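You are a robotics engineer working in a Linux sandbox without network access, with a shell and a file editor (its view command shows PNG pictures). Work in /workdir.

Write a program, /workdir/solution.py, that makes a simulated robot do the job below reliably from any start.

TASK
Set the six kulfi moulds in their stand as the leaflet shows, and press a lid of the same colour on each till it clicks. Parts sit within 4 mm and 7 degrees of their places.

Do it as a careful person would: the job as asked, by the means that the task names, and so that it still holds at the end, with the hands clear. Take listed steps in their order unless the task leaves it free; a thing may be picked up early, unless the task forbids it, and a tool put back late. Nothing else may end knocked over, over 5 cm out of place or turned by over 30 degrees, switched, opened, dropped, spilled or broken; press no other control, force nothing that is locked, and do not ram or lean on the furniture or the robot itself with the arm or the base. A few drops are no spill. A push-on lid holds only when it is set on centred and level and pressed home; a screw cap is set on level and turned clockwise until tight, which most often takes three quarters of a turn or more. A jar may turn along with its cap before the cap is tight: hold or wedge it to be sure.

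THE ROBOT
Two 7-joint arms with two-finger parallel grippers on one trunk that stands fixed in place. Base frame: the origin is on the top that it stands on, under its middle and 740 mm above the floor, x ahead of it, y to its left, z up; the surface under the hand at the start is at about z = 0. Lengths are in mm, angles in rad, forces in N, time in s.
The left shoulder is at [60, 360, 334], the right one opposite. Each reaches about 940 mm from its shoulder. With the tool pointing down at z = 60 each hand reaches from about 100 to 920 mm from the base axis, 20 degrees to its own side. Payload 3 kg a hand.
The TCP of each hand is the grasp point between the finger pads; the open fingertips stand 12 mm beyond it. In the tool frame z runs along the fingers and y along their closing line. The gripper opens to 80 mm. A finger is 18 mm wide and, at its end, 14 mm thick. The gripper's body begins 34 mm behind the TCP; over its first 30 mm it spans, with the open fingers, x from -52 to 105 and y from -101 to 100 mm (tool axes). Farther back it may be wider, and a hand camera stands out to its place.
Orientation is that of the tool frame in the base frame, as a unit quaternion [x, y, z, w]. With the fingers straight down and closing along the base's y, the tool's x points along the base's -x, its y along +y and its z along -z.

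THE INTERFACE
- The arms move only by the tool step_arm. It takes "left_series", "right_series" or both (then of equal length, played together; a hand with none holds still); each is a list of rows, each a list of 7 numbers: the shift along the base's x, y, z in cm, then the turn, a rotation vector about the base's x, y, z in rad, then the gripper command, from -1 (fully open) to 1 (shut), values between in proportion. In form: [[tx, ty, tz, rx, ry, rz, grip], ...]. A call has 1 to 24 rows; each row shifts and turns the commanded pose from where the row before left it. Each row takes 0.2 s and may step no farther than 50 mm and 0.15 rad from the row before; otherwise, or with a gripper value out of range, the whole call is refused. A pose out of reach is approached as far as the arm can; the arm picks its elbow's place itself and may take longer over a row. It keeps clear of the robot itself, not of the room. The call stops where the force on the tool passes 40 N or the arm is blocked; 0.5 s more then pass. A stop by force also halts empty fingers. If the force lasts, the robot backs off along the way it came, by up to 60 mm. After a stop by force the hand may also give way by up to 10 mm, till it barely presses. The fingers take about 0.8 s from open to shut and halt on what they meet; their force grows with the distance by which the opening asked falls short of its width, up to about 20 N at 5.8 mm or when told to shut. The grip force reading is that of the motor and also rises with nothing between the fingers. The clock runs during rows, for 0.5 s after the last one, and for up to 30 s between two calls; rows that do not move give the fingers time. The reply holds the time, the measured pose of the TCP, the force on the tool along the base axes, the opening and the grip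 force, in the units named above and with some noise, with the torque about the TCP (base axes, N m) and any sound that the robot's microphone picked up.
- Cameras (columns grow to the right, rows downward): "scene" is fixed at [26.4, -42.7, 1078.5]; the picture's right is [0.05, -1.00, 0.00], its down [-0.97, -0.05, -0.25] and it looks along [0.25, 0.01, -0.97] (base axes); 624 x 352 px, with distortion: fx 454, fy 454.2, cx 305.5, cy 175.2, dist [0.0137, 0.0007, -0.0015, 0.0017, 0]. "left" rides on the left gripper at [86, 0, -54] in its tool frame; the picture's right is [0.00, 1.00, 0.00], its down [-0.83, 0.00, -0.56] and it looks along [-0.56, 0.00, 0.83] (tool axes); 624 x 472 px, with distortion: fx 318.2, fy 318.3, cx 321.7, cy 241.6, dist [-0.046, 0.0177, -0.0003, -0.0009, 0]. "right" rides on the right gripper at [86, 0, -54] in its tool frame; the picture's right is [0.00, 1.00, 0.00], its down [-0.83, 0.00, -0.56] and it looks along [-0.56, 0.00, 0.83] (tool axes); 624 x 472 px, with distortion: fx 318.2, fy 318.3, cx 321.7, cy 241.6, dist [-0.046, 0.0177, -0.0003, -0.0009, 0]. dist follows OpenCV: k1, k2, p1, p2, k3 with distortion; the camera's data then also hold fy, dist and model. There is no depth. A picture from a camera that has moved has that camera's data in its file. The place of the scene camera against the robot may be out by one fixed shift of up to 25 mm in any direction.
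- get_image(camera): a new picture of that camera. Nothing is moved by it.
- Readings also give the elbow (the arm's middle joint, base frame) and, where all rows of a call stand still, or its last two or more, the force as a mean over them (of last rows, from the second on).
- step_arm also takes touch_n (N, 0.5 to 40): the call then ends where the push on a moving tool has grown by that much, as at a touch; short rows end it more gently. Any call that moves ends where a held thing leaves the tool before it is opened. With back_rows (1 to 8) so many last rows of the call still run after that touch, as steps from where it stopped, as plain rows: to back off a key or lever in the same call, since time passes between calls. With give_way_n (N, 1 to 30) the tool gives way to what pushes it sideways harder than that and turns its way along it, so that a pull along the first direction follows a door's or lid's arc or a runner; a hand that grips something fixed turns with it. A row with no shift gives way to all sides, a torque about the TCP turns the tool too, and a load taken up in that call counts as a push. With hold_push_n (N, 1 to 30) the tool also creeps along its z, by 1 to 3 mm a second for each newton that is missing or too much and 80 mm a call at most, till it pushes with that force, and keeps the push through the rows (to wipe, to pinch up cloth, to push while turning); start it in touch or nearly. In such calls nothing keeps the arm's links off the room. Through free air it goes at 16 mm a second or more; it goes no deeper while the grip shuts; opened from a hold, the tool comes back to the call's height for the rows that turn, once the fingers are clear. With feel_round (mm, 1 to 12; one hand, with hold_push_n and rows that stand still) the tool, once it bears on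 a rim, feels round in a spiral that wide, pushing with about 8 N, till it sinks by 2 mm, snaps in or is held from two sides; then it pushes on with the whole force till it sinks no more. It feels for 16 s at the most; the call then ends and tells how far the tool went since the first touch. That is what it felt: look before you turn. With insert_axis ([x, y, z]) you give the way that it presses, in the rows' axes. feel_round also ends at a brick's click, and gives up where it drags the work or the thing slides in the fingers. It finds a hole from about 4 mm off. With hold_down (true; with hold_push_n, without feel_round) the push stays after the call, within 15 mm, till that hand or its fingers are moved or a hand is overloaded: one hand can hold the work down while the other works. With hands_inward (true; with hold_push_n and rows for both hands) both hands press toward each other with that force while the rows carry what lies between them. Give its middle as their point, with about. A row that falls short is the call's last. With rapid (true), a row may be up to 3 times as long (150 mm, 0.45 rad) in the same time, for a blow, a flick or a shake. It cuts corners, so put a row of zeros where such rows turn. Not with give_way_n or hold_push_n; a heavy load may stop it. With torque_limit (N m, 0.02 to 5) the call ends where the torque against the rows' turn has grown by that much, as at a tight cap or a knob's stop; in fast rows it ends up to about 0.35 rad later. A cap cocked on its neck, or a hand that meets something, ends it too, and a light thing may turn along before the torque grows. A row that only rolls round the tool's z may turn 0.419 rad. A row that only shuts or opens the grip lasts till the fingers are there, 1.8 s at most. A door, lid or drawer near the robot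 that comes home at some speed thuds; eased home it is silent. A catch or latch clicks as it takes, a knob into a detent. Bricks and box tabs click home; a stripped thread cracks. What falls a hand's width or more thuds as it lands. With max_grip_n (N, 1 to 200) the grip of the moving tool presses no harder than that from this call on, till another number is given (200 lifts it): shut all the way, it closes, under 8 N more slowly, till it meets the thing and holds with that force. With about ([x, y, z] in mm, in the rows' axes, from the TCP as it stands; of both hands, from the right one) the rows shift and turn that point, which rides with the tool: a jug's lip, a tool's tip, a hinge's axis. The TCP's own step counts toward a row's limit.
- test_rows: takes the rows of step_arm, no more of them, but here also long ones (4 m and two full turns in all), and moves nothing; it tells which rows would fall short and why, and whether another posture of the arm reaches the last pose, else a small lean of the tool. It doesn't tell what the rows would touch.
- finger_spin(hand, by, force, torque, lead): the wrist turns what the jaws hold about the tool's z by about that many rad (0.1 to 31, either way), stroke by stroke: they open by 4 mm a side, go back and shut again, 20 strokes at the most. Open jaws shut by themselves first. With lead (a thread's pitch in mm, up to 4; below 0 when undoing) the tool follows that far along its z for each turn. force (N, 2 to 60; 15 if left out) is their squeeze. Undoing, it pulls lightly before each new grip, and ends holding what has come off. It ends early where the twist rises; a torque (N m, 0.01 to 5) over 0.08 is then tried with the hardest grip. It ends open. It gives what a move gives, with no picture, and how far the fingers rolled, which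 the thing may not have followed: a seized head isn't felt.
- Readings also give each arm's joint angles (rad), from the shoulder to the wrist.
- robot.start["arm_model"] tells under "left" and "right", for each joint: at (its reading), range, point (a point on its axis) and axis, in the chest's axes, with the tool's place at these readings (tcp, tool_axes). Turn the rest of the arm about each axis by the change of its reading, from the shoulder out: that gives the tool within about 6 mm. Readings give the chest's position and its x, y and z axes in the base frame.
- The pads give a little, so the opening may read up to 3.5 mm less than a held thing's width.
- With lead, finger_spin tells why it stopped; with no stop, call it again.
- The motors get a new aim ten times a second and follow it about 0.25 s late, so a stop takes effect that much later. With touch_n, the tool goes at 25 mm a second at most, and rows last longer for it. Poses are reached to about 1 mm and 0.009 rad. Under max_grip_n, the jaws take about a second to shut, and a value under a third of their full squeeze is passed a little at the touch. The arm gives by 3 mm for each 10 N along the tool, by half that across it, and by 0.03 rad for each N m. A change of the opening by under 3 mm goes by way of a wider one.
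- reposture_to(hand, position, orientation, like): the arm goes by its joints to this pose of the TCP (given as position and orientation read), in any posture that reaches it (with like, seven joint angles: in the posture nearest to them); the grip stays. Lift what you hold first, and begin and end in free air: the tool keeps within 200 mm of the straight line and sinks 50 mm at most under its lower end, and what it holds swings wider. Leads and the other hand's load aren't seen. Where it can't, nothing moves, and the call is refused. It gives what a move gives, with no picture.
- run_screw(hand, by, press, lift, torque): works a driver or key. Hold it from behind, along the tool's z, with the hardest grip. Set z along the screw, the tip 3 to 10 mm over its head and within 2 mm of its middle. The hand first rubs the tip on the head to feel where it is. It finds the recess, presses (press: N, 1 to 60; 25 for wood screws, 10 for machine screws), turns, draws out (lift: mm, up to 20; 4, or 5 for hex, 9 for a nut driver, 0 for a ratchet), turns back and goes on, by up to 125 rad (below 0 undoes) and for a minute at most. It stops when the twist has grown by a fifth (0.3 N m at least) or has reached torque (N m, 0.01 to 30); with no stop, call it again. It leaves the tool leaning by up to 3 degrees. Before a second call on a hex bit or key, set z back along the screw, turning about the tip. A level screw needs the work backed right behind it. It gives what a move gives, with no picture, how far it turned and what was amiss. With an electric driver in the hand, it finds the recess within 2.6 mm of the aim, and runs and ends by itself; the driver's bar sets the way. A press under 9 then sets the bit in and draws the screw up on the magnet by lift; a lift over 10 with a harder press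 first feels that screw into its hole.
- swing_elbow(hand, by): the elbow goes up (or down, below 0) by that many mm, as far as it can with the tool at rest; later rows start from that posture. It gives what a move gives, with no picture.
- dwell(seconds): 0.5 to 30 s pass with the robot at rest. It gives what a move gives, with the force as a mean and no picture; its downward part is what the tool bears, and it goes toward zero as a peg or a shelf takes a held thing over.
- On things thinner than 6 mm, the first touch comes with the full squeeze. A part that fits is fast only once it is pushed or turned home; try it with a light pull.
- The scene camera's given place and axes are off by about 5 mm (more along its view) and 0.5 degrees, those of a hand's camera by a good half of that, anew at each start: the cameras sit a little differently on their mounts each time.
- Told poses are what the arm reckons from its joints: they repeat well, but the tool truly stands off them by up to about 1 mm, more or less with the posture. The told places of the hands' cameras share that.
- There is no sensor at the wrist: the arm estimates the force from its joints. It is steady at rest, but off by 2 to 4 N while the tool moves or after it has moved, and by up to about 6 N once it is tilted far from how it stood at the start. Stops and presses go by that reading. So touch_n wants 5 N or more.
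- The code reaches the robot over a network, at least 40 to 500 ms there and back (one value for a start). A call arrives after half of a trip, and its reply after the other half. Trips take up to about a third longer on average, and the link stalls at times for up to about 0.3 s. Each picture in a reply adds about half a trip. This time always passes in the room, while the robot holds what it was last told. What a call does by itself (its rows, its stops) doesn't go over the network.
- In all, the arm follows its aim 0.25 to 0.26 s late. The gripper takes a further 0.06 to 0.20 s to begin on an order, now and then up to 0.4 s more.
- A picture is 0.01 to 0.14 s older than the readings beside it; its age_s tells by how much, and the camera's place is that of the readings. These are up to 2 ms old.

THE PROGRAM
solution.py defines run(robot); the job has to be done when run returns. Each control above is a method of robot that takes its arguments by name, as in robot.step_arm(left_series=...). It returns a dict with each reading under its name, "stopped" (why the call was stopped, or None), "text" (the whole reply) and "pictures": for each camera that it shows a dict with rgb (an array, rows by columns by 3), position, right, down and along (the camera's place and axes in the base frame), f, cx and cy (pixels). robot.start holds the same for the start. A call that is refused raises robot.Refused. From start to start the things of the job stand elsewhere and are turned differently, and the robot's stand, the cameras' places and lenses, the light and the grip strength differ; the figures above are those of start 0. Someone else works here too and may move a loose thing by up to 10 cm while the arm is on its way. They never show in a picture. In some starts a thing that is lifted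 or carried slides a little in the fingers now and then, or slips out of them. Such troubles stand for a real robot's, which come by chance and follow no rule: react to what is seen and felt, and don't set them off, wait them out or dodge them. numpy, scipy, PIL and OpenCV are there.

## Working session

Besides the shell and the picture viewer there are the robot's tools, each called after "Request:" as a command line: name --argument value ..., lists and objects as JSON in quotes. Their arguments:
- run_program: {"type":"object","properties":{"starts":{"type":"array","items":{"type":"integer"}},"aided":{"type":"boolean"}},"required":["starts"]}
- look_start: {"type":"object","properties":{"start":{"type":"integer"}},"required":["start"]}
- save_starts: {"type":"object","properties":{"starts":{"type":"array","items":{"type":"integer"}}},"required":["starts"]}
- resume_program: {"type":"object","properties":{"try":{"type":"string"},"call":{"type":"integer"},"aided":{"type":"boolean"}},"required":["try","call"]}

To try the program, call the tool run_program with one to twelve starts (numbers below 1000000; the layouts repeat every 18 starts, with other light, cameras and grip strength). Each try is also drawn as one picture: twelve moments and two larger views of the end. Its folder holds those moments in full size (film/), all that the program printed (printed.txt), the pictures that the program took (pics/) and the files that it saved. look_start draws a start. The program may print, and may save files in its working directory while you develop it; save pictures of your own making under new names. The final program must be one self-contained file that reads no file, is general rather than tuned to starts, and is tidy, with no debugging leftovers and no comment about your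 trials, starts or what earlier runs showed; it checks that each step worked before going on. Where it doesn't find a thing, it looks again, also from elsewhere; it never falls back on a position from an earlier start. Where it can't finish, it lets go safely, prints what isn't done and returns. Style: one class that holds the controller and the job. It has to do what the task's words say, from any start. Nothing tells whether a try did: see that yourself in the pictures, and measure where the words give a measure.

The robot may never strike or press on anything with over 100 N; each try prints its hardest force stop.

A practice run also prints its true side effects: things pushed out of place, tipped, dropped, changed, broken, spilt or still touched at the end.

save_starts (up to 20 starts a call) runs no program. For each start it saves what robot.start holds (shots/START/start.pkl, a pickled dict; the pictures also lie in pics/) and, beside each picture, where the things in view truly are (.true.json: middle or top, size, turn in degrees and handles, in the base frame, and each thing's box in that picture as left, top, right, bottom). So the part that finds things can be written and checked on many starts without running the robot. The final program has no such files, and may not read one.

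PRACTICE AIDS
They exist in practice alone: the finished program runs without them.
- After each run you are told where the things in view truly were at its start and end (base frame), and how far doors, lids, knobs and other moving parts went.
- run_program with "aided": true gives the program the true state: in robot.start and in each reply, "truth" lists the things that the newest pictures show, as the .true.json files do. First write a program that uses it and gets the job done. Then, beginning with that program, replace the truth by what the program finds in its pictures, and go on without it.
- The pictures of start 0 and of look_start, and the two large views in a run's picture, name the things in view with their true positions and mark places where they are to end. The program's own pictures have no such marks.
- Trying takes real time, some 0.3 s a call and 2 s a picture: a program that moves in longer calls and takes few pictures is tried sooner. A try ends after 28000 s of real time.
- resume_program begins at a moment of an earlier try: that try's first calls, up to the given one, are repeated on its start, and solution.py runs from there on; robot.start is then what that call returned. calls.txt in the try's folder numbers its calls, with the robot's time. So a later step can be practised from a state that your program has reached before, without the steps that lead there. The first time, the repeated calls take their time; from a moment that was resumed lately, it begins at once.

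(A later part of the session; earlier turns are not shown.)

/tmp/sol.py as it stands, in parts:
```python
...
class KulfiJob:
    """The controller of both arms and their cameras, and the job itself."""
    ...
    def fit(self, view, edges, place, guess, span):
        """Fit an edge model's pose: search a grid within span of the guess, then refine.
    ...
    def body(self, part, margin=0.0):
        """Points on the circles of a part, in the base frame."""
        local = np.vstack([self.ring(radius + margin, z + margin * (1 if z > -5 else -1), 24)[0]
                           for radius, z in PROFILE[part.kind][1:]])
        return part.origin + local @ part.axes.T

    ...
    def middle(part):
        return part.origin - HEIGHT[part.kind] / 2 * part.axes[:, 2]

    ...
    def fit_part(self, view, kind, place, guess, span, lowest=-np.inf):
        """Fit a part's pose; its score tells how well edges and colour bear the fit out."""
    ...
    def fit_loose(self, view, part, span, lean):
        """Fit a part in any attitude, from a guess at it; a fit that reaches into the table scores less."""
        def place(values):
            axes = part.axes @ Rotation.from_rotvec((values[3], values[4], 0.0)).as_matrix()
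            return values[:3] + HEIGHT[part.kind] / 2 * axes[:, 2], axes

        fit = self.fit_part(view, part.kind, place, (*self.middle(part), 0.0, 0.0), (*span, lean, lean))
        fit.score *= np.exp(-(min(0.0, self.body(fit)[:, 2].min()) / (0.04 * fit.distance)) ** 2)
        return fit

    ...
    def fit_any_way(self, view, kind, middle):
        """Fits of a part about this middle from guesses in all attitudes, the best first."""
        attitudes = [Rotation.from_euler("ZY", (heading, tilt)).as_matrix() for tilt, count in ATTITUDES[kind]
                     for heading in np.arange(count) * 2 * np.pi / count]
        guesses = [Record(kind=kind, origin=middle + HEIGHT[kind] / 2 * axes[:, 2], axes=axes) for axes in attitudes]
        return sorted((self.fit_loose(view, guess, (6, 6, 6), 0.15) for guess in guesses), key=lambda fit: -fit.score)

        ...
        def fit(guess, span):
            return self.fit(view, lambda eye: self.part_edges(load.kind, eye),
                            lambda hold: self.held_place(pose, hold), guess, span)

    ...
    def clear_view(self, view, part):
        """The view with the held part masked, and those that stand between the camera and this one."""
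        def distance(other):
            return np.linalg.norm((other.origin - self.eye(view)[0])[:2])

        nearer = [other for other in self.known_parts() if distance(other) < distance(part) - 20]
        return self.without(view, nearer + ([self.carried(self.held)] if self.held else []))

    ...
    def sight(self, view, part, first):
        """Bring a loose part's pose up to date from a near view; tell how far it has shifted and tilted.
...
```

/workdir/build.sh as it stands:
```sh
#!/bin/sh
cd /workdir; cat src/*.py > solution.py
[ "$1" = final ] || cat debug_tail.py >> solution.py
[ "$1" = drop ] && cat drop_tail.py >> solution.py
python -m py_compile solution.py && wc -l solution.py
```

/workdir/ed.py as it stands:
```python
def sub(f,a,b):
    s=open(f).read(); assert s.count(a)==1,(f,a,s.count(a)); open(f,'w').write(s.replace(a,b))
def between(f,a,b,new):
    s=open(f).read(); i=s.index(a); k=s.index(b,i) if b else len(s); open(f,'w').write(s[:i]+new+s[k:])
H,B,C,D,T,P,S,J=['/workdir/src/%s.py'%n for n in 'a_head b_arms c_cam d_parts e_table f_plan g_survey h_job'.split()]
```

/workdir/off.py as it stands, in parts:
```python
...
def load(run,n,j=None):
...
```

```bash
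cd /workdir && cat > t56.py <<'EOF'
import off,types,glob,re,os,copy,numpy as np
old=types.ModuleType('old'); exec(''.join(open(f).read() for f in sorted(glob.glob('src_v2/*.py'))),old.__dict__)
for run,n,c in [('012_start6',104,(405,-249,18)),('012_start6',114,(405,-249,18)),('012_start6',124,(405,-249,18)),('012_start6',144,(405,-249,18)),('015_start9',162,(299,-64,18)),('015_start9',163,(299,-64,18)),
  ('014_start3',72,(436,-126,8)),('014_start6',154,(244,-328,8)),('014_start6',171,(244,-328,8)),('016_start30',54,(243,-358,8)),('016_start41',64,(212,-512,8)),('016_start41',74,(212,-512,8)),('016_start41',84,(212,-512,8))]:
    j,v=off.load(run,n)
    p=min(j.parts,key=lambda p:np.linalg.norm(j.middle(p)-c))
    k=old.KulfiJob.__new__(old.KulfiJob); k.__dict__=j.__dict__
    v=k.clear_view(v,p)
    lv=k.fit_part(v,'lid',k.upright_place,p.origin,(8,8,4))
    print(run,n,'level',lv.origin,round(lv.score,2))
    for f in k.fit_any_way(v,'lid',k.middle(p))[:4]:
        print('     ',k.middle(f),f.axes[:,2],'score %.2f low %.1f dist %.0f'%(f.score,k.body(f)[:,2].min(),f.distance))
EOF
python t56.py
```

```text
012_start6 104 level [ 403.6  -249.77   18.7 ] 0.39
      [ 403.74 -244.93   12.9 ] [-0.03  0.38  0.92] score 0.70 low -4.5 dist 175
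      [ 401.46 -244.85   12.3 ] [0.07 0.39 0.92] score 0.69 low -5.4 dist 176
      [ 402.44 -246.32    8.48] [-0.2   0.98 -0.01] score 0.61 low -17.1 dist 187
      [ 402.37 -245.34    8.56] [-0.21  0.97 -0.07] score 0.59 low -17.3 dist 188
012_start6 114 level [ 404.06 -249.94   18.97] 0.4
      [ 405.7  -245.72   13.94] [-0.04  0.41  0.91] score 0.73 low -4.0 dist 174
      [ 403.8  -245.64   13.92] [0.05 0.41 0.91] score 0.70 low -4.1 dist 174
      [ 404.93 -246.28    8.73] [0.11 0.99 0.03] score 0.62 low -17.0 dist 186
      [ 404.84 -246.31    8.83] [0.12 0.99 0.03] score 0.60 low -16.9 dist 186
012_start6 124 level [ 403.34 -249.21   18.1 ] 0.43
      [ 403.59 -244.85   13.07] [-0.04  0.39  0.92] score 0.66 low -4.4 dist 175
      [ 402.34 -245.98    8.36] [-0.21  0.98  0.  ] score 0.63 low -17.1 dist 187
      [ 402.07 -245.82   13.65] [0.09 0.42 0.9 ] score 0.61 low -4.8 dist 174
      [ 402.33 -245.98    8.34] [-0.21  0.98  0.  ] score 0.60 low -17.2 dist 187
012_start6 144 level [ 403.69 -249.48   18.51] 0.39
      [ 403.35 -247.48   12.91] [-0.2   0.98 -0.  ] score 0.66 low -12.6 dist 185
      [ 402.64 -246.52    7.81] [-0.18  0.98  0.1 ] score 0.62 low -18.4 dist 189
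      [ 404.05 -249.95   14.77] [ 0.2  -0.98 -0.03] score 0.58 low -10.9 dist 173
      [ 403.17 -249.19   11.62] [ 0.17 -0.98 -0.08] score 0.56 low -14.3 dist 176
015_start9 162 level [294.77 -58.22  20.91] 0.54
      [296.36 -60.72  18.59] [-0.14 -0.09  0.99] score 0.65 low 6.3 dist 166
      [295.89 -59.8   15.76] [0.11 0.1  0.99] score 0.61 low 3.7 dist 169
      [294.95 -59.37  11.78] [ 0.4  -0.54  0.74] score 0.60 low -11.4 dist 171
      [297.23 -61.61  17.87] [-0.35  0.91 -0.22] score 0.60 low -8.5 dist 179
015_start9 163 level [298.68 -60.83  27.84] 0.6
      [297.92 -58.15  13.46] [ 0.16 -0.63  0.76] score 0.68 low -9.3 dist 168
      [297.   -58.14  14.79] [-0.36 -0.2   0.91] score 0.63 low -3.3 dist 167
      [298.89 -60.33  18.72] [ 0.01 -0.04  1.  ] score 0.62 low 9.3 dist 164
      [298.89 -59.4   15.35] [ 0.39 -0.55  0.74] score 0.62 low -7.9 dist 166
014_start3 72 level [ 437.58 -126.72   15.79] 0.47
      [ 436.72 -126.72    6.54] [-0.73 -0.04  0.69] score 0.64 low -17.7 dist 199
      [ 437.73 -125.78    6.97] [-0.3   0.4   0.87] score 0.62 low -12.9 dist 198
      [ 436.45 -125.85    8.19] [-0.58  0.33  0.75] score 0.60 low -14.9 dist 197
      [ 438.61 -125.93    7.25] [0.17 0.27 0.95] score 0.60 low -8.8 dist 198
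014_start6 154 level [ 243.77 -328.69   16.4 ] 0.49
      [ 244.37 -329.77    8.18] [-0.27 -0.4   0.87] score 0.66 low -11.4 dist 204
      [ 244.5  -329.17    7.79] [-0.24 -0.25  0.94] score 0.65 low -8.9 dist 204
      [ 243.31 -328.65    7.71] [-0.71  0.1   0.69] score 0.65 low -16.3 dist 205
      [ 243.39 -328.17    7.96] [-0.62  0.32  0.72] score 0.65 low -15.6 dist 205
014_start6 171 level [ 243.99 -328.36   16.27] 0.48
      [ 243.6  -328.8     7.91] [-0.63 -0.34  0.7 ] score 0.69 low -16.1 dist 204
      [ 245.49 -328.56    7.04] [ 0.13 -0.3   0.94] score 0.68 low -9.1 dist 205
      [ 245.81 -327.89    8.28] [0.3  0.04 0.95] score 0.66 low -7.3 dist 204
      [ 244.53 -327.09    8.24] [-0.25  0.4   0.88] score 0.65 low -11.0 dist 204
016_start30 54 level [ 243.14 -358.37   17.45] 0.51
      [ 243.92 -358.99    8.84] [ 0.11 -0.36  0.93] score 0.65 low -8.4 dist 192
      [ 243.1  -359.34    8.55] [-0.23 -0.5   0.84] score 0.64 low -12.3 dist 192
      [ 242.31 -358.94    8.25] [-0.62 -0.29  0.73] score 0.64 low -15.0 dist 192
      [ 242.12 -358.39    8.03] [-0.69 -0.06  0.72] score 0.64 low -15.6 dist 192
016_start41 64 level [ 212.24 -511.95   16.44] 0.49
      [ 212.44 -513.15   10.36] [ 0.17 -0.39  0.91] score 0.65 low -7.9 dist 202
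      [ 211.26 -511.47   10.3 ] [-0.35  0.34  0.87] score 0.65 low -9.3 dist 202
      [ 213.24 -512.11   10.13] [0.52 0.05 0.85] score 0.65 low -10.3 dist 202
      [ 211.08 -512.14   10.36] [-0.44  0.04  0.9 ] score 0.65 low -8.2 dist 202
016_start41 74 level [ 213.37 -511.44   21.61] 0.47
      [ 211.18 -512.66    9.63] [-0.39 -0.01  0.92] score 0.65 low -7.9 dist 202
      [ 212.48 -513.38    9.69] [ 0.22 -0.33  0.92] score 0.65 low -8.0 dist 201
      [ 212.46 -513.49   10.03] [ 0.18 -0.38  0.91] score 0.64 low -8.2 dist 201
      [ 211.09 -512.58   10.22] [-0.43  0.01  0.9 ] score 0.64 low -8.2 dist 201
016_start41 84 level [ 212.66 -511.98   16.3 ] 0.49
      [ 213.42 -511.4     9.74] [0.43 0.39 0.81] score 0.65 low -11.8 dist 202
      [ 213.37 -512.82   10.06] [ 0.42 -0.22  0.88] score 0.64 low -9.2 dist 201
      [ 211.65 -511.52   10.06] [-0.34  0.35  0.87] score 0.63 low -9.5 dist 201
      [ 213.36 -512.41    9.2 ] [ 0.46 -0.01  0.89] score 0.63 low -9.8 dist 202
```

```bash
cd /workdir && python - <<'EOF'
from ed import *
sub(D,"(0.04 * fit.distance)) ** 2)","(0.04 * fit.distance)) ** 4)")
EOF
python - <<'EOF'
import off,numpy as np
for run,n,c in [('012_start6',104,(405,-249,18)),('012_start6',114,(405,-249,18)),('012_start6',124,(405,-249,18)),('012_start6',144,(405,-249,18)),('015_start9',162,(299,-64,18)),('015_start9',163,(299,-64,18)),
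  ('014_start3',72,(436,-126,8)),('014_start6',154,(244,-328,8)),('014_start6',171,(244,-328,8)),('016_start30',54,(243,-358,8)),('016_start41',64,(212,-512,8)),('016_start41',74,(212,-512,8)),('016_start41',84,(212,-512,8))]:
    j,v=off.load(run,n)
    p=min(j.parts,key=lambda p:np.linalg.norm(j.middle(p)-c))
    try: j.sight(v,p,True); print(run,n,p.origin,p.axes[:,2])
    except Exception as e: print(run,n,e)
EOF
./build.sh; awk 'length>120{print FILENAME": "FNR": "length}' src/*.py; for c in $(grep -oE "^[A-Z_, ]+ =" src/a_head.py | tr -d ',='); do n=$(cat src/*.py | grep -cw $c); [ $n -lt 2 ] && echo unused $c; done; python -m pyflakes /tmp/sol.py 2>&1 | head
```

```text
012_start6 104 [ 403.58 -241.79   20.74] [-0.03  0.39  0.92]
012_start6 114 [ 405.35 -242.4    21.62] [-0.04  0.41  0.91]
012_start6 124 [ 403.42 -241.68   20.86] [-0.03  0.39  0.92]
012_start6 144 [ 403.2  -248.09   16.5 ] [0. 0. 1.]
015_start9 162 [295.33 -61.39  26.73] [-0.13 -0.09  0.99]
015_start9 163 [299.09 -60.79  27.02] [ 0.02 -0.05  1.  ]
014_start3 72 [ 437.4  -126.75   16.5 ] [0. 0. 1.]
014_start6 154 [ 243.74 -328.69   16.5 ] [0. 0. 1.]
014_start6 171 [ 243.94 -328.38   16.5 ] [0. 0. 1.]
016_start30 54 [ 243.38 -358.33   16.5 ] [0. 0. 1.]
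016_start41 64 [ 212.24 -511.94   16.5 ] [0. 0. 1.]
016_start41 74 [ 213.37 -511.44   21.61] [0. 0. 1.]
016_start41 84 [ 212.67 -511.96   16.5 ] [0. 0. 1.]
1468 solution.py
python3.13: No module named pyflakes
```

Request:
run_program --starts '[44,45,46,47,48,49,50,51,52,53,54,55]'

```text
start 44: the program ran to its end; ended at 872 s after 451 calls; force stops 0; side effects: none; picture: runs/017_start44/film.png
truly, at the start (base frame, mm): kulfi stand middle [387.0, -7.0, 23.0], turned -84.0 degrees; yellow kulfi mould middle [384.0, 303.0, 43.0], turned 65.0 degrees; green kulfi mould middle [215.0, 133.0, 39.0], turned -41.0 degrees; pink kulfi mould middle [210.0, 15.0, 39.0], turned 105.0 degrees; pink kulfi mould middle [223.0, 390.0, 39.0], turned -109.0 degrees; green kulfi mould middle [358.0, 198.0, 43.0], turned -157.0 degrees; yellow kulfi mould middle [502.0, 399.0, 39.0], turned -43.0 degrees; yellow mould lid middle [519.0, -464.0, 8.0], turned -118.0 degrees; green mould lid middle [362.0, -342.0, 12.0], turned -147.0 degrees; pink mould lid middle [234.0, -253.0, 8.0], turned 166.0 degrees; pink mould lid middle [235.0, -352.0, 8.0], turned 58.0 degrees; green mould lid middle [281.0, -431.0, 8.0], turned 175.0 degrees; yellow mould lid middle [541.0, -318.0, 8.0], turned -127.0 degrees; stone mortar middle [700.0, -440.0, 45.0], turned -90.0 degrees; lid middle [690.0, -590.0, 126.0], turned -90.0 degrees; kulfi leaflet middle [644.0, 44.0, 133.0], turned -87.0 degrees
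truly, at the end (base frame, mm): kulfi stand middle [389.0, -5.0, 23.0], turned -85.0 degrees; yellow kulfi mould middle [417.0, 71.0, 46.0], turned -32.0 degrees; green kulfi mould middle [353.0, -8.0, 46.0], turned 15.0 degrees; pink kulfi mould middle [431.0, -72.0, 46.0], turned 114.0 degrees; pink kulfi mould middle [345.0, 63.0, 46.0], turned 120.0 degrees; green kulfi mould middle [425.0, -1.0, 46.0], turned 177.0 degrees; yellow kulfi mould middle [360.0, -81.0, 46.0], turned -171.0 degrees; yellow mould lid middle [360.0, -81.0, 82.0], turned -55.0 degrees; green mould lid middle [425.0, -1.0, 82.0], turned -142.0 degrees; pink mould lid middle [431.0, -72.0, 82.0], turned 124.0 degrees; pink mould lid middle [345.0, 63.0, 82.0], turned -167.0 degrees; green mould lid middle [353.0, -8.0, 82.0], turned -95.0 degrees; yellow mould lid middle [417.0, 71.0, 82.0], turned -77.0 degrees; teal t-shirt middle [369.0, -568.0, 32.0], its own corners (two of the hem, then the upper outer ends) [[365.0, -489.0, 1.0], [373.0, -561.0, 1.0], [271.0, -617.0, 1.0], [446.0, -513.0, 1.0]], the middle of its top edge [347.0, -652.0, 5.0], 20% lying open; red checked cloth middle [302.0, 570.0, 24.0], its own corners [[383.0, 573.0, 1.0], [331.0, 473.0, 1.0], [215.0, 457.0, 18.0], [347.0, 616.0, 1.0]], 21% lying open; yellow dishcloth middle [490.0, 556.0, 18.0], its own corners [[447.0, 566.0, 6.0], [490.0, 481.0, 1.0], [544.0, 589.0, 6.0], [499.0, 669.0, 2.0]], 25% lying open
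At the mould of the back left hole: the left hand didn't arrive: stopped in row 5 (left hand): the held thing left the tool; the commanded pose is now the measured one.
At the mould of the front middle hole: the left hand didn't arrive: stopped in row 7 (left hand): the held thing left the tool; the commanded pose is now the measured one.
At the mould of the front middle hole: the left hand didn't arrive: stopped in row 9 (left hand): the force on the tool changed by as much as was asked; the commanded pose now lies on the row's line, as far along as the tool got.
At the mould of the front middle hole: the left hand didn't arrive: stopped in row 7 (left hand): the held thing left the tool; the commanded pose is now the measured one.
At the mould of the front middle hole: the left hand didn't arrive: stopped in row 7 (left hand): the held thing left the tool; the commanded pose is now the measured one.
All six moulds are in the stand with their lids on.
real 1351 {'step_arm': 626.81, 'get_image': 223.0, 'test_rows': 172.25, 'reposture_to': 7.71} cpu 195 views 126

start 45: the program ran to its end; ended at 660 s after 340 calls; force stops 0; side effects: none; picture: runs/017_start45/film.png
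truly, at the start (base frame, mm): kulfi stand middle [257.0, 108.0, 23.0], turned -80.0 degrees; yellow kulfi mould middle [486.0, 24.0, 39.0], turned -66.0 degrees; green kulfi mould middle [225.0, 474.0, 39.0], turned -35.0 degrees; pink kulfi mould middle [416.0, 179.0, 39.0], turned -7.0 degrees; pink kulfi mould middle [435.0, 410.0, 43.0], turned 93.0 degrees; green kulfi mould middle [363.0, 391.0, 43.0], turned 31.0 degrees; yellow kulfi mould middle [348.0, 486.0, 43.0], turned 93.0 degrees; yellow mould lid middle [549.0, -354.0, 8.0], turned 77.0 degrees; green mould lid middle [217.0, -189.0, 8.0], turned -76.0 degrees; pink mould lid middle [567.0, -239.0, 8.0], turned 125.0 degrees; pink mould lid middle [413.0, -84.0, 12.0], turned -55.0 degrees; green mould lid middle [237.0, -102.0, 8.0], turned -11.0 degrees; yellow mould lid middle [215.0, -325.0, 8.0], turned 10.0 degrees; kulfi leaflet middle [641.0, 103.0, 133.0], turned -93.0 degrees; small black tray middle [393.0, 408.0, 7.0], turned -87.0 degrees; small grey tray middle [360.0, -175.0, 7.0], turned -90.0 degrees
truly, at the end (base frame, mm): kulfi stand middle [257.0, 108.0, 23.0], turned -80.0 degrees; yellow kulfi mould middle [279.0, 185.0, 46.0], turned 21.0 degrees; green kulfi mould middle [222.0, 102.0, 46.0], turned 7.0 degrees; pink kulfi mould middle [304.0, 44.0, 46.0], turned -85.0 degrees; pink kulfi mould middle [208.0, 173.0, 46.0], turned 51.0 degrees; green kulfi mould middle [293.0, 115.0, 46.0], turned -75.0 degrees; yellow kulfi mould middle [234.0, 30.0, 46.0], turned 0.0 degrees; yellow mould lid middle [234.0, 30.0, 82.0], turned 143.0 degrees; green mould lid middle [222.0, 102.0, 82.0], turned 37.0 degrees; pink mould lid middle [208.0, 173.0, 82.0], turned -121.0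 degrees; pink mould lid middle [304.0, 44.0, 82.0], turned 13.0 degrees; green mould lid middle [293.0, 115.0, 82.0], turned 67.0 degrees; yellow mould lid middle [279.0, 185.0, 82.0], turned 69.0 degrees; teal t-shirt middle [369.0, -468.0, 32.0], its own corners (two of the hem, then the upper outer ends) [[365.0, -389.0, 1.0], [373.0, -461.0, 1.0], [271.0, -517.0, 1.0], [446.0, -413.0, 1.0]], the middle of its top edge [347.0, -552.0, 5.0], 20% lying open; small black tray middle [393.0, 408.0, 7.0], turned -87.0 degrees; lid middle [690.0, -490.0, 126.0], turned -90.0 degrees
At the mould of the back right hole: the left hand didn't arrive: stopped in row 5 (left hand): the held thing left the tool; the commanded pose is now the measured one.
At the mould of the front middle hole: the mould met something on its way into the hole.
All six moulds are in the stand with their lids on.
real 1097 {'step_arm': 587.16, 'get_image': 180.75, 'test_rows': 97.76, 'reposture_to': 6.93} cpu 120 views 91

start 46: the program ran to its end; ended at 495 s after 287 calls; force stops 0; side effects: none; picture: runs/017_start46/film.png
truly, at the start (base frame, mm): kulfi stand middle [254.0, -127.0, 23.0], turned 161.0 degrees; yellow kulfi mould middle [319.0, 175.0, 43.0], turned 90.0 degrees; green kulfi mould middle [400.0, 106.0, 43.0], turned -148.0 degrees; pink kulfi mould middle [501.0, 169.0, 39.0], turned -175.0 degrees; pink kulfi mould middle [222.0, 243.0, 39.0], turned 68.0 degrees; green kulfi mould middle [226.0, 125.0, 39.0], turned 18.0 degrees; yellow kulfi mould middle [319.0, 254.0, 43.0], turned 90.0 degrees; yellow mould lid middle [438.0, -143.0, 8.0], turned -95.0 degrees; green mould lid middle [477.0, -259.0, 8.0], turned 89.0 degrees; pink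 mould lid middle [357.0, -427.0, 12.0], turned -40.0 degrees; pink mould lid middle [579.0, -435.0, 8.0], turned -155.0 degrees; green mould lid middle [222.0, -285.0, 8.0], turned -46.0 degrees; yellow mould lid middle [317.0, -290.0, 12.0], turned 104.0 degrees; kulfi leaflet middle [638.0, -118.0, 133.0], turned -83.0 degrees; small grey tray middle [360.0, -375.0, 7.0], turned -90.0 degrees; stone mortar middle [700.0, -540.0, 45.0], turned -90.0 degrees
truly, at the end (base frame, mm): kulfi stand middle [254.0, -127.0, 23.0], turned 161.0 degrees; yellow kulfi mould middle [198.0, -70.0, 46.0], turned -2.0 degrees; green kulfi mould middle [243.0, -161.0, 46.0], turned 162.0 degrees; pink kulfi mould middle [174.0, -137.0, 46.0], turned 148.0 degrees; pink kulfi mould middle [333.0, -116.0, 46.0], turned -40.0 degrees; green kulfi mould middle [266.0, -93.0, 46.0], turned -37.0 degrees; yellow kulfi mould middle [311.0, -185.0, 46.0], turned -16.0 degrees; yellow mould lid middle [311.0, -185.0, 82.0], turned 140.0 degrees; green mould lid middle [243.0, -161.0, 82.0], turned 106.0 degrees; pink mould lid middle [333.0, -116.0, 82.0], turned -58.0 degrees; pink mould lid middle [174.0, -137.0, 82.0], turned -18.0 degrees; green mould lid middle [266.0, -93.0, 82.0], turned 39.0 degrees; yellow mould lid middle [198.0, -70.0, 82.0], turned 179.0 degrees; red checked cloth middle [301.0, 470.0, 24.0], its own corners [[383.0, 473.0, 1.0], [331.0, 373.0, 1.0], [215.0, 357.0, 18.0], [347.0, 516.0, 1.0]], 21% lying open; yellow dishcloth middle [490.0, 456.0, 18.0], its own corners [[447.0, 466.0, 6.0], [490.0, 381.0, 1.0], [544.0, 489.0, 6.0], [499.0, 569.0, 2.0]], 25% lying open; small grey tray middle [360.0, -375.0, 7.0], turned -90.0 degrees
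All six moulds are in the stand with their lids on.
real 872 {'step_arm': 491.25, 'get_image': 138.65, 'test_rows': 62.45, 'reposture_to': 4.12} cpu 84 views 71

start 47: the program ran to its end; ended at 528 s after 295 calls; force stops 0; side effects: none; picture: runs/017_start47/film.png
truly, at the start (base frame, mm): kulfi stand middle [354.0, -63.0, 23.0], turned 27.0 degrees; yellow kulfi mould middle [217.0, 241.0, 39.0], turned 29.0 degrees; green kulfi mould middle [501.0, 296.0, 39.0], turned -119.0 degrees; pink kulfi mould middle [319.0, 146.0, 43.0], turned 90.0 degrees; pink kulfi mould middle [401.0, 300.0, 43.0], turned 158.0 degrees; green kulfi mould middle [401.0, 146.0, 43.0], turned 90.0 degrees; yellow kulfi mould middle [382.0, 215.0, 43.0], turned -136.0 degrees; yellow mould lid middle [353.0, -328.0, 12.0], turned 1.0 degrees; green mould lid middle [318.0, -243.0, 12.0], turned 90.0 degrees; pink mould lid middle [494.0, -326.0, 8.0], turned 146.0 degrees; pink mould lid middle [403.0, -243.0, 12.0], turned 90.0 degrees; green mould lid middle [217.0, -340.0, 8.0], turned -154.0 degrees; yellow mould lid middle [354.0, -480.0, 8.0], turned -99.0 degrees; kulfi leaflet middle [641.0, -6.0, 133.0], turned -84.0 degrees; stone mortar middle [700.0, -490.0, 45.0], turned -90.0 degrees; lid middle [690.0, -640.0, 126.0], turned -90.0 degrees
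truly, at the end (base frame, mm): kulfi stand middle [354.0, -63.0, 23.0], turned 27.0 degrees; yellow kulfi mould middle [273.0, -63.0, 46.0], turned 126.0 degrees; green kulfi mould middle [337.0, -30.0, 46.0], turned -123.0 degrees; pink kulfi mould middle [306.0, -127.0, 46.0], turned 17.0 degrees; pink kulfi mould middle [402.0, 0.0, 46.0], turned 152.0 degrees; green kulfi mould middle [370.0, -95.0, 46.0], turned -176.0 degrees; yellow kulfi mould middle [435.0, -63.0, 46.0], turned -25.0 degrees; yellow mould lid middle [435.0, -63.0, 82.0], turned -31.0 degrees; green mould lid middle [370.0, -95.0, 82.0], turned 31.0 degrees; pink mould lid middle [402.0, 0.0, 82.0], turned -143.0 degrees; pink mould lid middle [306.0, -127.0, 82.0], turned -166.0 degrees; green mould lid middle [337.0, -30.0, 82.0], turned -108.0 degrees; yellow mould lid middle [273.0, -63.0, 82.0], turned -29.0 degrees; red checked cloth middle [301.0, 520.0, 24.0], its own corners [[383.0, 523.0, 1.0], [331.0, 423.0, 1.0], [215.0, 407.0, 18.0], [347.0, 566.0, 1.0]], 21% lying open; yellow dishcloth middle [490.0, 506.0, 18.0], its own corners [[447.0, 516.0, 6.0], [490.0, 431.0, 1.0], [544.0, 539.0, 6.0], [499.0, 619.0, 2.0]], 25% lying open; small grey tray middle [360.0, -325.0, 7.0], turned -90.0 degrees
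At the lid of the back left hole: the yellow lid isn't where it was.
All six moulds are in the stand with their lids on.
real 945 {'step_arm': 470.13, 'get_image': 153.18, 'test_rows': 88.08, 'reposture_to': 8.03} cpu 114 views 78

start 48: the program ran to its end; ended at 536 s after 293 calls; force stops 0; side effects: none; picture: runs/017_start48/film.png
truly, at the start (base frame, mm): kulfi stand middle [388.0, 7.0, 23.0], turned -82.0 degrees; yellow kulfi mould middle [318.0, 275.0, 43.0], turned 90.0 degrees; green kulfi mould middle [401.0, 354.0, 43.0], turned 90.0 degrees; pink kulfi mould middle [371.0, 205.0, 43.0], turned 138.0 degrees; pink kulfi mould middle [225.0, 248.0, 39.0], turned -104.0 degrees; green kulfi mould middle [220.0, 141.0, 39.0], turned -130.0 degrees; yellow kulfi mould middle [501.0, 377.0, 39.0], turned -134.0 degrees; yellow mould lid middle [242.0, -358.0, 8.0], turned -128.0 degrees; green mould lid middle [372.0, -179.0, 12.0], turned -146.0 degrees; pink mould lid middle [210.0, -255.0, 8.0], turned 47.0 degrees; pink mould lid middle [208.0, -89.0, 8.0], turned 130.0 degrees; green mould lid middle [524.0, -386.0, 8.0], turned 42.0 degrees; yellow mould lid middle [356.0, -288.0, 12.0], turned -33.0 degrees; kulfi leaflet middle [633.0, -102.0, 133.0], turned -89.0 degrees; stone mortar middle [700.0, -440.0, 45.0], turned -90.0 degrees; small grey tray middle [360.0, -275.0, 7.0], turned -90.0 degrees
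truly, at the end (base frame, mm): kulfi stand middle [388.0, 7.0, 23.0], turned -82.0 degrees; yellow kulfi mould middle [414.0, 83.0, 46.0], turned -168.0 degrees; green kulfi mould middle [352.0, 1.0, 46.0], turned 60.0 degrees; pink kulfi mould middle [432.0, -59.0, 46.0], turned 131.0 degrees; pink kulfi mould middle [343.0, 72.0, 46.0], turned 90.0 degrees; green kulfi mould middle [423.0, 11.0, 46.0], turned -33.0 degrees; yellow kulfi mould middle [361.0, -70.0, 46.0], turned -99.0 degrees; yellow mould lid middle [361.0, -70.0, 82.0], turned 15.0 degrees; green mould lid middle [423.0, 11.0, 82.0], turned 180.0 degrees; pink mould lid middle [343.0, 72.0, 82.0], turned 164.0 degrees; pink mould lid middle [432.0, -59.0, 82.0], turned 149.0 degrees; green mould lid middle [352.0, 1.0, 82.0], turned 96.0 degrees; yellow mould lid middle [414.0, 83.0, 82.0], turned 9.0 degrees; teal t-shirt middle [370.0, -568.0, 32.0], its own corners (two of the hem, then the upper outer ends) [[365.0, -489.0, 1.0], [373.0, -561.0, 1.0], [271.0, -617.0, 1.0], [447.0, -513.0, 1.0]], the middle of its top edge [347.0, -652.0, 5.0], 20% lying open; red checked cloth middle [301.0, 570.0, 24.0], its own corners [[383.0, 573.0, 1.0], [331.0, 473.0, 1.0], [215.0, 457.0, 18.0], [347.0, 616.0, 1.0]], 21% lying open; yellow dishcloth middle [490.0, 556.0, 18.0], its own corners [[447.0, 566.0, 6.0], [489.0, 481.0, 1.0], [544.0, 589.0, 6.0], [499.0, 669.0, 2.0]], 25% lying open
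At the lid of the front middle hole: the right hand didn't arrive: stopped in row 6 (right hand): the force on the tool changed by as much as was asked; the commanded pose now lies on the row's line, as far along as the tool got.
All six moulds are in the stand with their lids on.
real 968 {'step_arm': 494.87, 'get_image': 153.9, 'test_rows': 74.78, 'reposture_to': 9.25} cpu 111 views 77

start 49: the program ran to its end; ended at 585 s after 298 calls; force stops 0; side effects: none; picture: runs/017_start49/film.png
truly, at the start (base frame, mm): kulfi stand middle [358.0, -6.0, 23.0], turned -95.0 degrees; yellow kulfi mould middle [181.0, 77.0, 39.0], turned 111.0 degrees; green kulfi mould middle [401.0, 354.0, 43.0], turned 90.0 degrees; pink kulfi mould middle [316.0, 221.0, 43.0], turned -149.0 degrees; pink kulfi mould middle [401.0, 275.0, 43.0], turned 90.0 degrees; green kulfi mould middle [504.0, 326.0, 39.0], turned 28.0 degrees; yellow kulfi mould middle [214.0, 312.0, 39.0], turned -144.0 degrees; yellow mould lid middle [568.0, -428.0, 8.0], turned 104.0 degrees; green mould lid middle [214.0, -145.0, 8.0], turned 57.0 degrees; pink mould lid middle [228.0, -319.0, 8.0], turned -101.0 degrees; pink mould lid middle [413.0, -183.0, 12.0], turned 140.0 degrees; green mould lid middle [234.0, -412.0, 8.0], turned 34.0 degrees; yellow mould lid middle [366.0, -270.0, 12.0], turned 118.0 degrees; small grey tray middle [360.0, -275.0, 7.0], turned -90.0 degrees; kulfi leaflet middle [660.0, -8.0, 133.0], turned -88.0 degrees; small black tray middle [360.0, 275.0, 7.0], turned -90.0 degrees
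truly, at the end (base frame, mm): kulfi stand middle [358.0, -6.0, 23.0], turned -95.0 degrees; yellow kulfi mould middle [401.0, 63.0, 46.0], turned -161.0 degrees; green kulfi mould middle [321.0, -3.0, 46.0], turned -44.0 degrees; pink kulfi mould middle [388.0, -81.0, 46.0], turned -144.0 degrees; green kulfi mould middle [394.0, -10.0, 46.0], turned -60.0 degrees; yellow kulfi mould middle [316.0, -74.0, 46.0], turned 67.0 degrees; yellow mould lid middle [316.0, -74.0, 82.0], turned 152.0 degrees; green mould lid middle [394.0, -10.0, 82.0], turned -11.0 degrees; pink mould lid middle [329.0, 70.0, 82.0], turned 17.0 degrees; pink mould lid middle [388.0, -81.0, 82.0], turned 78.0 degrees; green mould lid middle [321.0, -3.0, 82.0], turned 138.0 degrees; yellow mould lid middle [401.0, 63.0, 82.0], turned 150.0 degrees; teal t-shirt middle [370.0, -568.0, 32.0], its own corners (two of the hem, then the upper outer ends) [[365.0, -489.0, 1.0], [373.0, -561.0, 1.0], [271.0, -617.0, 1.0], [447.0, -513.0, 1.0]], the middle of its top edge [347.0, -652.0, 5.0], 20% lying open; red checked cloth middle [301.0, 570.0, 24.0], its own corners [[383.0, 573.0, 1.0], [331.0, 473.0, 1.0], [215.0, 457.0, 18.0], [347.0, 616.0, 1.0]], 21% lying open; yellow dishcloth middle [490.0, 556.0, 18.0], its own corners [[447.0, 566.0, 6.0], [489.0, 481.0, 1.0], [544.0, 589.0, 6.0], [499.0, 669.0, 2.0]], 25% lying open; small grey tray middle [360.0, -275.0, 7.0], turned -90.0 degrees
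At the mould of the back left hole: the yellow mould isn't where it was.
All six moulds are in the stand with their lids on.
real 978 {'step_arm': 477.82, 'get_image': 202.01, 'test_rows': 73.31, 'reposture_to': 3.18} cpu 101 views 78

start 50: the program ran to its end; ended at 505 s after 271 calls; force stops 0; side effects: none; picture: runs/017_start50/film.png
truly, at the start (base frame, mm): kulfi stand middle [351.0, -82.0, 23.0], turned -2.0 degrees; yellow kulfi mould middle [499.0, 204.0, 39.0], turned 9.0 degrees; green kulfi mould middle [507.0, 286.0, 39.0], turned 161.0 degrees; pink kulfi mould middle [319.0, 96.0, 43.0], turned 90.0 degrees; pink kulfi mould middle [401.0, 175.0, 43.0], turned 90.0 degrees; green kulfi mould middle [401.0, 96.0, 43.0], turned 90.0 degrees; yellow kulfi mould middle [319.0, 254.0, 43.0], turned 90.0 degrees; yellow mould lid middle [403.0, -457.0, 12.0], turned 90.0 degrees; green mould lid middle [549.0, -485.0, 8.0], turned 66.0 degrees; pink mould lid middle [403.0, -375.0, 12.0], turned 90.0 degrees; pink mould lid middle [403.0, -293.0, 12.0], turned 90.0 degrees; green mould lid middle [230.0, -322.0, 8.0], turned -153.0 degrees; yellow mould lid middle [224.0, -232.0, 8.0], turned -60.0 degrees; kulfi leaflet middle [627.0, -54.0, 133.0], turned -87.0 degrees; small grey tray middle [360.0, -375.0, 7.0], turned -90.0 degrees; small black tray middle [360.0, 175.0, 7.0], turned -90.0 degrees
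truly, at the end (base frame, mm): kulfi stand middle [351.0, -82.0, 23.0], turned -2.0 degrees; yellow kulfi mould middle [422.0, -121.0, 46.0], turned 46.0 degrees; green kulfi mould middle [352.0, -46.0, 46.0], turned 157.0 degrees; pink kulfi mould middle [277.0, -117.0, 46.0], turned 25.0 degrees; pink kulfi mould middle [424.0, -48.0, 46.0], turned 72.0 degrees; green kulfi mould middle [349.0, -118.0, 46.0], turned 171.0 degrees; yellow kulfi mould middle [281.0, -45.0, 46.0], turned -93.0 degrees; yellow mould lid middle [281.0, -45.0, 82.0], turned -145.0 degrees; green mould lid middle [352.0, -46.0, 82.0], turned 23.0 degrees; pink mould lid middle [424.0, -48.0, 82.0], turned 131.0 degrees; pink mould lid middle [277.0, -117.0, 82.0], turned 178.0 degrees; green mould lid middle [349.0, -118.0, 82.0], turned -23.0 degrees; yellow mould lid middle [422.0, -121.0, 82.0], turned -23.0 degrees; yellow dishcloth middle [490.0, 456.0, 18.0], its own corners [[447.0, 466.0, 6.0], [490.0, 381.0, 1.0], [544.0, 489.0, 6.0], [499.0, 569.0, 2.0]], 25% lying open; small grey tray middle [360.0, -375.0, 7.0], turned -90.0 degrees; teal t-shirt middle [370.0, -668.0, 32.0], its own corners (two of the hem, then the upper outer ends) [[365.0, -589.0, 1.0], [373.0, -661.0, 1.0], [271.0, -717.0, 1.0], [447.0, -613.0, 1.0]], the middle of its top edge [347.0, -752.0, 5.0], 20% lying open
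All six moulds are in the stand with their lids on.
real 872 {'step_arm': 417.77, 'get_image': 179.7, 'test_rows': 71.33} cpu 94 views 68

start 51: the program ran to its end; ended at 650 s after 366 calls; force stops 0; side effects: none; picture: runs/017_start51/film.png
truly, at the start (base frame, mm): kulfi stand middle [373.0, -94.0, 23.0], turned -99.0 degrees; yellow kulfi mould middle [331.0, 126.0, 43.0], turned 62.0 degrees; green kulfi mould middle [215.0, 103.0, 39.0], turned 97.0 degrees; pink kulfi mould middle [181.0, -156.0, 39.0], turned 99.0 degrees; pink kulfi mould middle [501.0, 168.0, 39.0], turned 164.0 degrees; green kulfi mould middle [407.0, 98.0, 43.0], turned 92.0 degrees; yellow kulfi mould middle [409.0, 186.0, 43.0], turned -119.0 degrees; yellow mould lid middle [327.0, -341.0, 12.0], turned 155.0 degrees; green mould lid middle [416.0, -285.0, 12.0], turned -65.0 degrees; pink mould lid middle [422.0, -376.0, 12.0], turned -102.0 degrees; pink mould lid middle [305.0, -427.0, 12.0], turned 160.0 degrees; green mould lid middle [533.0, -544.0, 8.0], turned -174.0 degrees; yellow mould lid middle [589.0, -387.0, 8.0], turned -99.0 degrees; kulfi leaflet middle [612.0, -94.0, 133.0], turned -85.0 degrees; small black tray middle [363.0, 176.0, 7.0], turned -88.0 degrees; teal t-shirt middle [370.0, -668.0, 32.0], its own corners (two of the hem, then the upper outer ends) [[365.0, -589.0, 1.0], [373.0, -661.0, 1.0], [271.0, -717.0, 1.0], [447.0, -613.0, 1.0]], the middle of its top edge [347.0, -752.0, 5.0], 20% lying open
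truly, at the end (base frame, mm): kulfi stand middle [373.0, -94.0, 23.0], turned -99.0 degrees; yellow kulfi mould middle [419.0, -28.0, 46.0], turned 16.0 degrees; green kulfi mould middle [409.0, -101.0, 46.0], turned 64.0 degrees; pink kulfi mould middle [399.0, -171.0, 46.0], turned 133.0 degrees; pink kulfi mould middle [347.0, -17.0, 46.0], turned 151.0 degrees; green kulfi mould middle [336.0, -90.0, 46.0], turned -130.0 degrees; yellow kulfi mould middle [326.0, -160.0, 46.0], turned -90.0 degrees; yellow mould lid middle [419.0, -28.0, 82.0], turned -72.0 degrees; green mould lid middle [409.0, -101.0, 82.0], turned -118.0 degrees; pink mould lid middle [399.0, -171.0, 82.0], turned -63.0 degrees; pink mould lid middle [347.0, -17.0, 82.0], turned -80.0 degrees; green mould lid middle [336.0, -90.0, 82.0], turned -123.0 degrees; yellow mould lid middle [326.0, -160.0, 82.0], turned 127.0 degrees; red checked cloth middle [301.0, 470.0, 24.0], its own corners [[383.0, 473.0, 1.0], [331.0, 373.0, 1.0], [215.0, 357.0, 18.0], [347.0, 516.0, 1.0]], 21% lying open; yellow dishcloth middle [490.0, 456.0, 18.0], its own corners [[447.0, 466.0, 6.0], [490.0, 381.0, 1.0], [544.0, 489.0, 6.0], [499.0, 569.0, 2.0]], 25% lying open; small grey tray middle [360.0, -375.0, 7.0], turned -90.0 degrees
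At the mould of the back right hole: the right hand didn't arrive: stopped in row 5 (right hand): the held thing left the tool; the commanded pose is now the measured one.
At the mould of the back middle hole: the left hand didn't arrive: stopped in row 5 (left hand): the held thing left the tool; the commanded pose is now the measured one.
All six moulds are in the stand with their lids on.
real 1119 {'step_arm': 533.25, 'get_image': 169.33, 'test_rows': 100.13, 'reposture_to': 47.39} cpu 140 views 95

start 52: the program ran to its end; ended at 497 s after 271 calls; force stops 0; side effects: none; picture: runs/017_start52/film.png
truly, at the start (base frame, mm): kulfi stand middle [284.0, 89.0, 23.0], turned 149.0 degrees; yellow kulfi mould middle [492.0, 397.0, 39.0], turned 98.0 degrees; green kulfi mould middle [407.0, 421.0, 43.0], turned -47.0 degrees; pink kulfi mould middle [464.0, 169.0, 39.0], turned -25.0 degrees; pink kulfi mould middle [344.0, 319.0, 43.0], turned 83.0 degrees; green kulfi mould middle [222.0, 486.0, 39.0], turned -114.0 degrees; yellow kulfi mould middle [318.0, 441.0, 43.0], turned 128.0 degrees; yellow mould lid middle [372.0, -253.0, 12.0], turned 166.0 degrees; green mould lid middle [385.0, -164.0, 12.0], turned 84.0 degrees; pink mould lid middle [440.0, -331.0, 8.0], turned -5.0 degrees; pink mould lid middle [402.0, -93.0, 12.0], turned 90.0 degrees; green mould lid middle [516.0, -235.0, 8.0], turned -83.0 degrees; yellow mould lid middle [229.0, -326.0, 8.0], turned 45.0 degrees; stone mortar middle [700.0, -340.0, 45.0], turned -90.0 degrees; lid middle [690.0, -490.0, 126.0], turned -90.0 degrees; kulfi leaflet middle [619.0, 127.0, 133.0], turned -94.0 degrees
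truly, at the end (base frame, mm): kulfi stand middle [284.0, 89.0, 23.0], turned 149.0 degrees; yellow kulfi mould middle [327.0, 21.0, 46.0], turned -13.0 degrees; green kulfi mould middle [302.0, 121.0, 46.0], turned -91.0 degrees; pink kulfi mould middle [364.0, 84.0, 46.0], turned -48.0 degrees; pink kulfi mould middle [203.0, 96.0, 46.0], turned 22.0 degrees; green kulfi mould middle [266.0, 58.0, 46.0], turned 161.0 degrees; yellow kulfi mould middle [241.0, 159.0, 46.0], turned 139.0 degrees; yellow mould lid middle [241.0, 159.0, 82.0], turned -153.0 degrees; green mould lid middle [302.0, 121.0, 82.0], turned 136.0 degrees; pink mould lid middle [203.0, 96.0, 82.0], turned -162.0 degrees; pink mould lid middle [364.0, 84.0, 82.0], turned -14.0 degrees; green mould lid middle [266.0, 58.0, 82.0], turned 1.0 degrees; yellow mould lid middle [327.0, 21.0, 82.0], turned -40.0 degrees; teal t-shirt middle [369.0, -468.0, 32.0], its own corners (two of the hem, then the upper outer ends) [[365.0, -389.0, 1.0], [373.0, -461.0, 1.0], [271.0, -517.0, 1.0], [446.0, -413.0, 1.0]], the middle of its top edge [347.0, -552.0, 5.0], 20% lying open; small black tray middle [360.0, 375.0, 7.0], turned -90.0 degrees; lid middle [690.0, -490.0, 126.0], turned -90.0 degrees
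All six moulds are in the stand with their lids on.
real 882 {'step_arm': 475.43, 'get_image': 140.26, 'test_rows': 61.5, 'reposture_to': 8.99} cpu 84 views 68

start 53: the program ran to its end; ended at 724 s after 386 calls; force stops 0; side effects: none; picture: runs/017_start53/film.png
truly, at the start (base frame, mm): kulfi stand middle [381.0, -29.0, 23.0], turned -89.0 degrees; yellow kulfi mould middle [387.0, 188.0, 43.0], turned 175.0 degrees; green kulfi mould middle [516.0, 317.0, 39.0], turned -160.0 degrees; pink kulfi mould middle [228.0, 34.0, 39.0], turned -116.0 degrees; pink kulfi mould middle [391.0, 310.0, 43.0], turned -115.0 degrees; green kulfi mould middle [495.0, 229.0, 39.0], turned 145.0 degrees; yellow kulfi mould middle [318.0, 304.0, 43.0], turned 90.0 degrees; yellow mould lid middle [214.0, -396.0, 8.0], turned -55.0 degrees; green mould lid middle [403.0, -240.0, 12.0], turned 45.0 degrees; pink mould lid middle [331.0, -421.0, 12.0], turned 75.0 degrees; pink mould lid middle [567.0, -346.0, 8.0], turned 147.0 degrees; green mould lid middle [220.0, -190.0, 8.0], turned 82.0 degrees; yellow mould lid middle [318.0, -262.0, 12.0], turned -89.0 degrees; kulfi leaflet middle [588.0, -74.0, 133.0], turned -85.0 degrees; small grey tray middle [360.0, -325.0, 7.0], turned -90.0 degrees; stone mortar middle [700.0, -490.0, 45.0], turned -90.0 degrees
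truly, at the end (base frame, mm): kulfi stand middle [381.0, -29.0, 23.0], turned -89.0 degrees; yellow kulfi mould middle [415.0, 44.0, 46.0], turned -99.0 degrees; green kulfi mould middle [344.0, -28.0, 46.0], turned -174.0 degrees; pink kulfi mould middle [417.0, -99.0, 46.0], turned -78.0 degrees; pink kulfi mould middle [342.0, 44.0, 46.0], turned -163.0 degrees; green kulfi mould middle [416.0, -27.0, 46.0], turned 167.0 degrees; yellow kulfi mould middle [347.0, -100.0, 46.0], turned -68.0 degrees; yellow mould lid middle [347.0, -100.0, 82.0], turned 117.0 degrees; green mould lid middle [416.0, -27.0, 82.0], turned -152.0 degrees; pink mould lid middle [342.0, 44.0, 82.0], turned 130.0 degrees; pink mould lid middle [417.0, -99.0, 82.0], turned 133.0 degrees; green mould lid middle [344.0, -28.0, 82.0], turned -178.0 degrees; yellow mould lid middle [415.0, 44.0, 82.0], turned 59.0 degrees; red checked cloth middle [301.0, 520.0, 24.0], its own corners [[383.0, 523.0, 1.0], [331.0, 423.0, 1.0], [215.0, 407.0, 18.0], [347.0, 566.0, 1.0]], 21% lying open; yellow dishcloth middle [490.0, 506.0, 18.0], its own corners [[447.0, 516.0, 6.0], [490.0, 431.0, 1.0], [544.0, 539.0, 6.0], [499.0, 619.0, 2.0]], 25% lying open; small grey tray middle [360.0, -325.0, 7.0], turned -90.0 degrees
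At the lid of the front middle hole: the green lid isn't seen to sit in its place.
At the lid of the front middle hole: no loose green lid is to be seen.
At the lid of the front middle hole: no loose green lid is to be seen.
At the lid of the front middle hole: no loose green lid is to be seen.
At the lid of the front middle hole: no loose green lid is to be seen.
At the lid of the front middle hole: no loose green lid is to be seen.
At the lid of the front middle hole: no loose green lid is to be seen.
Not done: the lid of the front middle hole.
real 1193 {'step_arm': 619.39, 'get_image': 200.38, 'test_rows': 70.55, 'reposture_to': 4.81} cpu 203 views 116

start 54: the program ran to its end; ended at 462 s after 305 calls; force stops 0; side effects: kulfi lid is still touched; picture: runs/017_start54/film.png
truly, at the start (base frame, mm): kulfi stand middle [319.0, 1.0, 23.0], turned 47.0 degrees; yellow kulfi mould middle [319.0, 275.0, 43.0], turned 90.0 degrees; green kulfi mould middle [342.0, 342.0, 43.0], turned 140.0 degrees; pink kulfi mould middle [319.0, 196.0, 43.0], turned 90.0 degrees; pink kulfi mould middle [401.0, 275.0, 43.0], turned 90.0 degrees; green kulfi mould middle [221.0, 291.0, 39.0], turned 15.0 degrees; yellow kulfi mould middle [502.0, 395.0, 39.0], turned 105.0 degrees; yellow mould lid middle [571.0, -349.0, 8.0], turned -152.0 degrees; green mould lid middle [534.0, -271.0, 8.0], turned -93.0 degrees; pink mould lid middle [241.0, -303.0, 8.0], turned -11.0 degrees; pink mould lid middle [364.0, -434.0, 8.0], turned 90.0 degrees; green mould lid middle [365.0, -253.0, 12.0], turned -84.0 degrees; yellow mould lid middle [211.0, -183.0, 8.0], turned -158.0 degrees; kulfi leaflet middle [615.0, -3.0, 133.0], turned -102.0 degrees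; small black tray middle [360.0, 275.0, 7.0], turned -90.0 degrees; stone mortar middle [700.0, -440.0, 45.0], turned -90.0 degrees
truly, at the end (base frame, mm): kulfi stand middle [319.0, 1.0, 23.0], turned 47.0 degrees; yellow kulfi mould middle [394.0, 28.0, 46.0], turned -115.0 degrees; green kulfi mould middle [293.0, 27.0, 46.0], turned 174.0 degrees; pink kulfi mould middle [296.0, -76.0, 46.0], turned 108.0 degrees; pink kulfi mould middle [342.0, 78.0, 46.0], turned 15.0 degrees; green kulfi mould middle [346.0, -22.0, 46.0], turned 85.0 degrees; yellow kulfi mould middle [243.0, -26.0, 46.0], turned 101.0 degrees; yellow mould lid middle [243.0, -26.0, 82.0], turned -141.0 degrees; green mould lid middle [293.0, 27.0, 82.0], turned -174.0 degrees; pink mould lid middle [296.0, -76.0, 82.0], turned 89.0 degrees; pink mould lid middle [372.0, -123.0, 194.0], turned -87.0 degrees; green mould lid middle [346.0, -22.0, 82.0], turned -15.0 degrees; yellow mould lid middle [394.0, 28.0, 82.0], turned 161.0 degrees; small grey tray middle [360.0, -275.0, 7.0], turned -90.0 degrees; kulfi leaflet middle [615.0, -3.0, 133.0], turned -102.0 degrees; red checked cloth middle [302.0, 570.0, 24.0], its own corners [[383.0, 573.0, 1.0], [331.0, 473.0, 1.0], [215.0, 457.0, 18.0], [347.0, 616.0, 1.0]], 21% lying open
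At the lid of the front left hole: the right hand didn't arrive: out of reach.
At the lid of the front left hole: the right hand didn't arrive: out of reach.
At the lid of the front left hole: the right hand didn't arrive: out of reach.
At the lid of the front left hole: the right hand didn't arrive: out of reach.
At the lid of the front left hole: the right hand didn't arrive: out of reach.
At the lid of the front left hole: the right hand didn't arrive: out of reach.
At the lid of the front left hole: the right hand didn't arrive: out of reach.
Not done: the lid of the front left hole.
real 850 {'step_arm': 461.78, 'get_image': 121.81, 'test_rows': 72.66, 'reposture_to': 4.32} cpu 83 views 65

start 55: the program ran to its end; ended at 606 s after 299 calls; force stops 0; side effects: none; picture: runs/017_start55/film.png
truly, at the start (base frame, mm): kulfi stand middle [389.0, 16.0, 23.0], turned -91.0 degrees; yellow kulfi mould middle [215.0, 383.0, 39.0], turned -100.0 degrees; green kulfi mould middle [370.0, 325.0, 43.0], turned 19.0 degrees; pink kulfi mould middle [211.0, 99.0, 39.0], turned 57.0 degrees; pink kulfi mould middle [216.0, 246.0, 39.0], turned 11.0 degrees; green kulfi mould middle [405.0, 219.0, 43.0], turned -54.0 degrees; yellow kulfi mould middle [501.0, 288.0, 39.0], turned 1.0 degrees; yellow mould lid middle [403.0, -357.0, 12.0], turned 90.0 degrees; green mould lid middle [225.0, -312.0, 8.0], turned -80.0 degrees; pink mould lid middle [213.0, -102.0, 8.0], turned -23.0 degrees; pink mould lid middle [575.0, -278.0, 8.0], turned 108.0 degrees; green mould lid middle [382.0, -254.0, 12.0], turned 157.0 degrees; yellow mould lid middle [222.0, -185.0, 8.0], turned 162.0 degrees; kulfi leaflet middle [583.0, 28.0, 133.0], turned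 -88.0 degrees; small grey tray middle [360.0, -275.0, 7.0], turned -90.0 degrees; small black tray middle [360.0, 275.0, 7.0], turned -90.0 degrees
truly, at the end (base frame, mm): kulfi stand middle [389.0, 16.0, 23.0], turned -91.0 degrees; yellow kulfi mould middle [351.0, -57.0, 46.0], turned 96.0 degrees; green kulfi mould middle [353.0, 15.0, 46.0], turned 170.0 degrees; pink kulfi mould middle [424.0, -55.0, 46.0], turned 98.0 degrees; pink kulfi mould middle [353.0, 89.0, 46.0], turned 168.0 degrees; green kulfi mould middle [425.0, 15.0, 46.0], turned 13.0 degrees; yellow kulfi mould middle [424.0, 89.0, 46.0], turned 15.0 degrees; yellow mould lid middle [351.0, -57.0, 82.0], turned 96.0 degrees; green mould lid middle [353.0, 15.0, 82.0], turned 62.0 degrees; pink mould lid middle [424.0, -55.0, 82.0], turned 88.0 degrees; pink mould lid middle [353.0, 89.0, 82.0], turned 74.0 degrees; green mould lid middle [425.0, 15.0, 82.0], turned -77.0 degrees; yellow mould lid middle [424.0, 89.0, 82.0], turned -96.0 degrees; teal t-shirt middle [370.0, -568.0, 32.0], its own corners (two of the hem, then the upper outer ends) [[365.0, -489.0, 1.0], [373.0, -561.0, 1.0], [271.0, -617.0, 1.0], [447.0, -513.0, 1.0]], the middle of its top edge [347.0, -652.0, 5.0], 20% lying open; red checked cloth middle [301.0, 570.0, 24.0], its own corners [[383.0, 573.0, 1.0], [331.0, 473.0, 1.0], [215.0, 457.0, 18.0], [347.0, 616.0, 1.0]], 21% lying open; yellow dishcloth middle [490.0, 556.0, 18.0], its own corners [[447.0, 566.0, 6.0], [489.0, 481.0, 1.0], [544.0, 589.0, 6.0], [499.0, 669.0, 2.0]], 25% lying open
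At the lid of the back right hole: the pink lid isn't where it was.
All six moulds are in the stand with their lids on.
real 995 {'step_arm': 492.1, 'get_image': 202.28, 'test_rows': 84.14, 'reposture_to': 8.63} cpu 110 views 78
```

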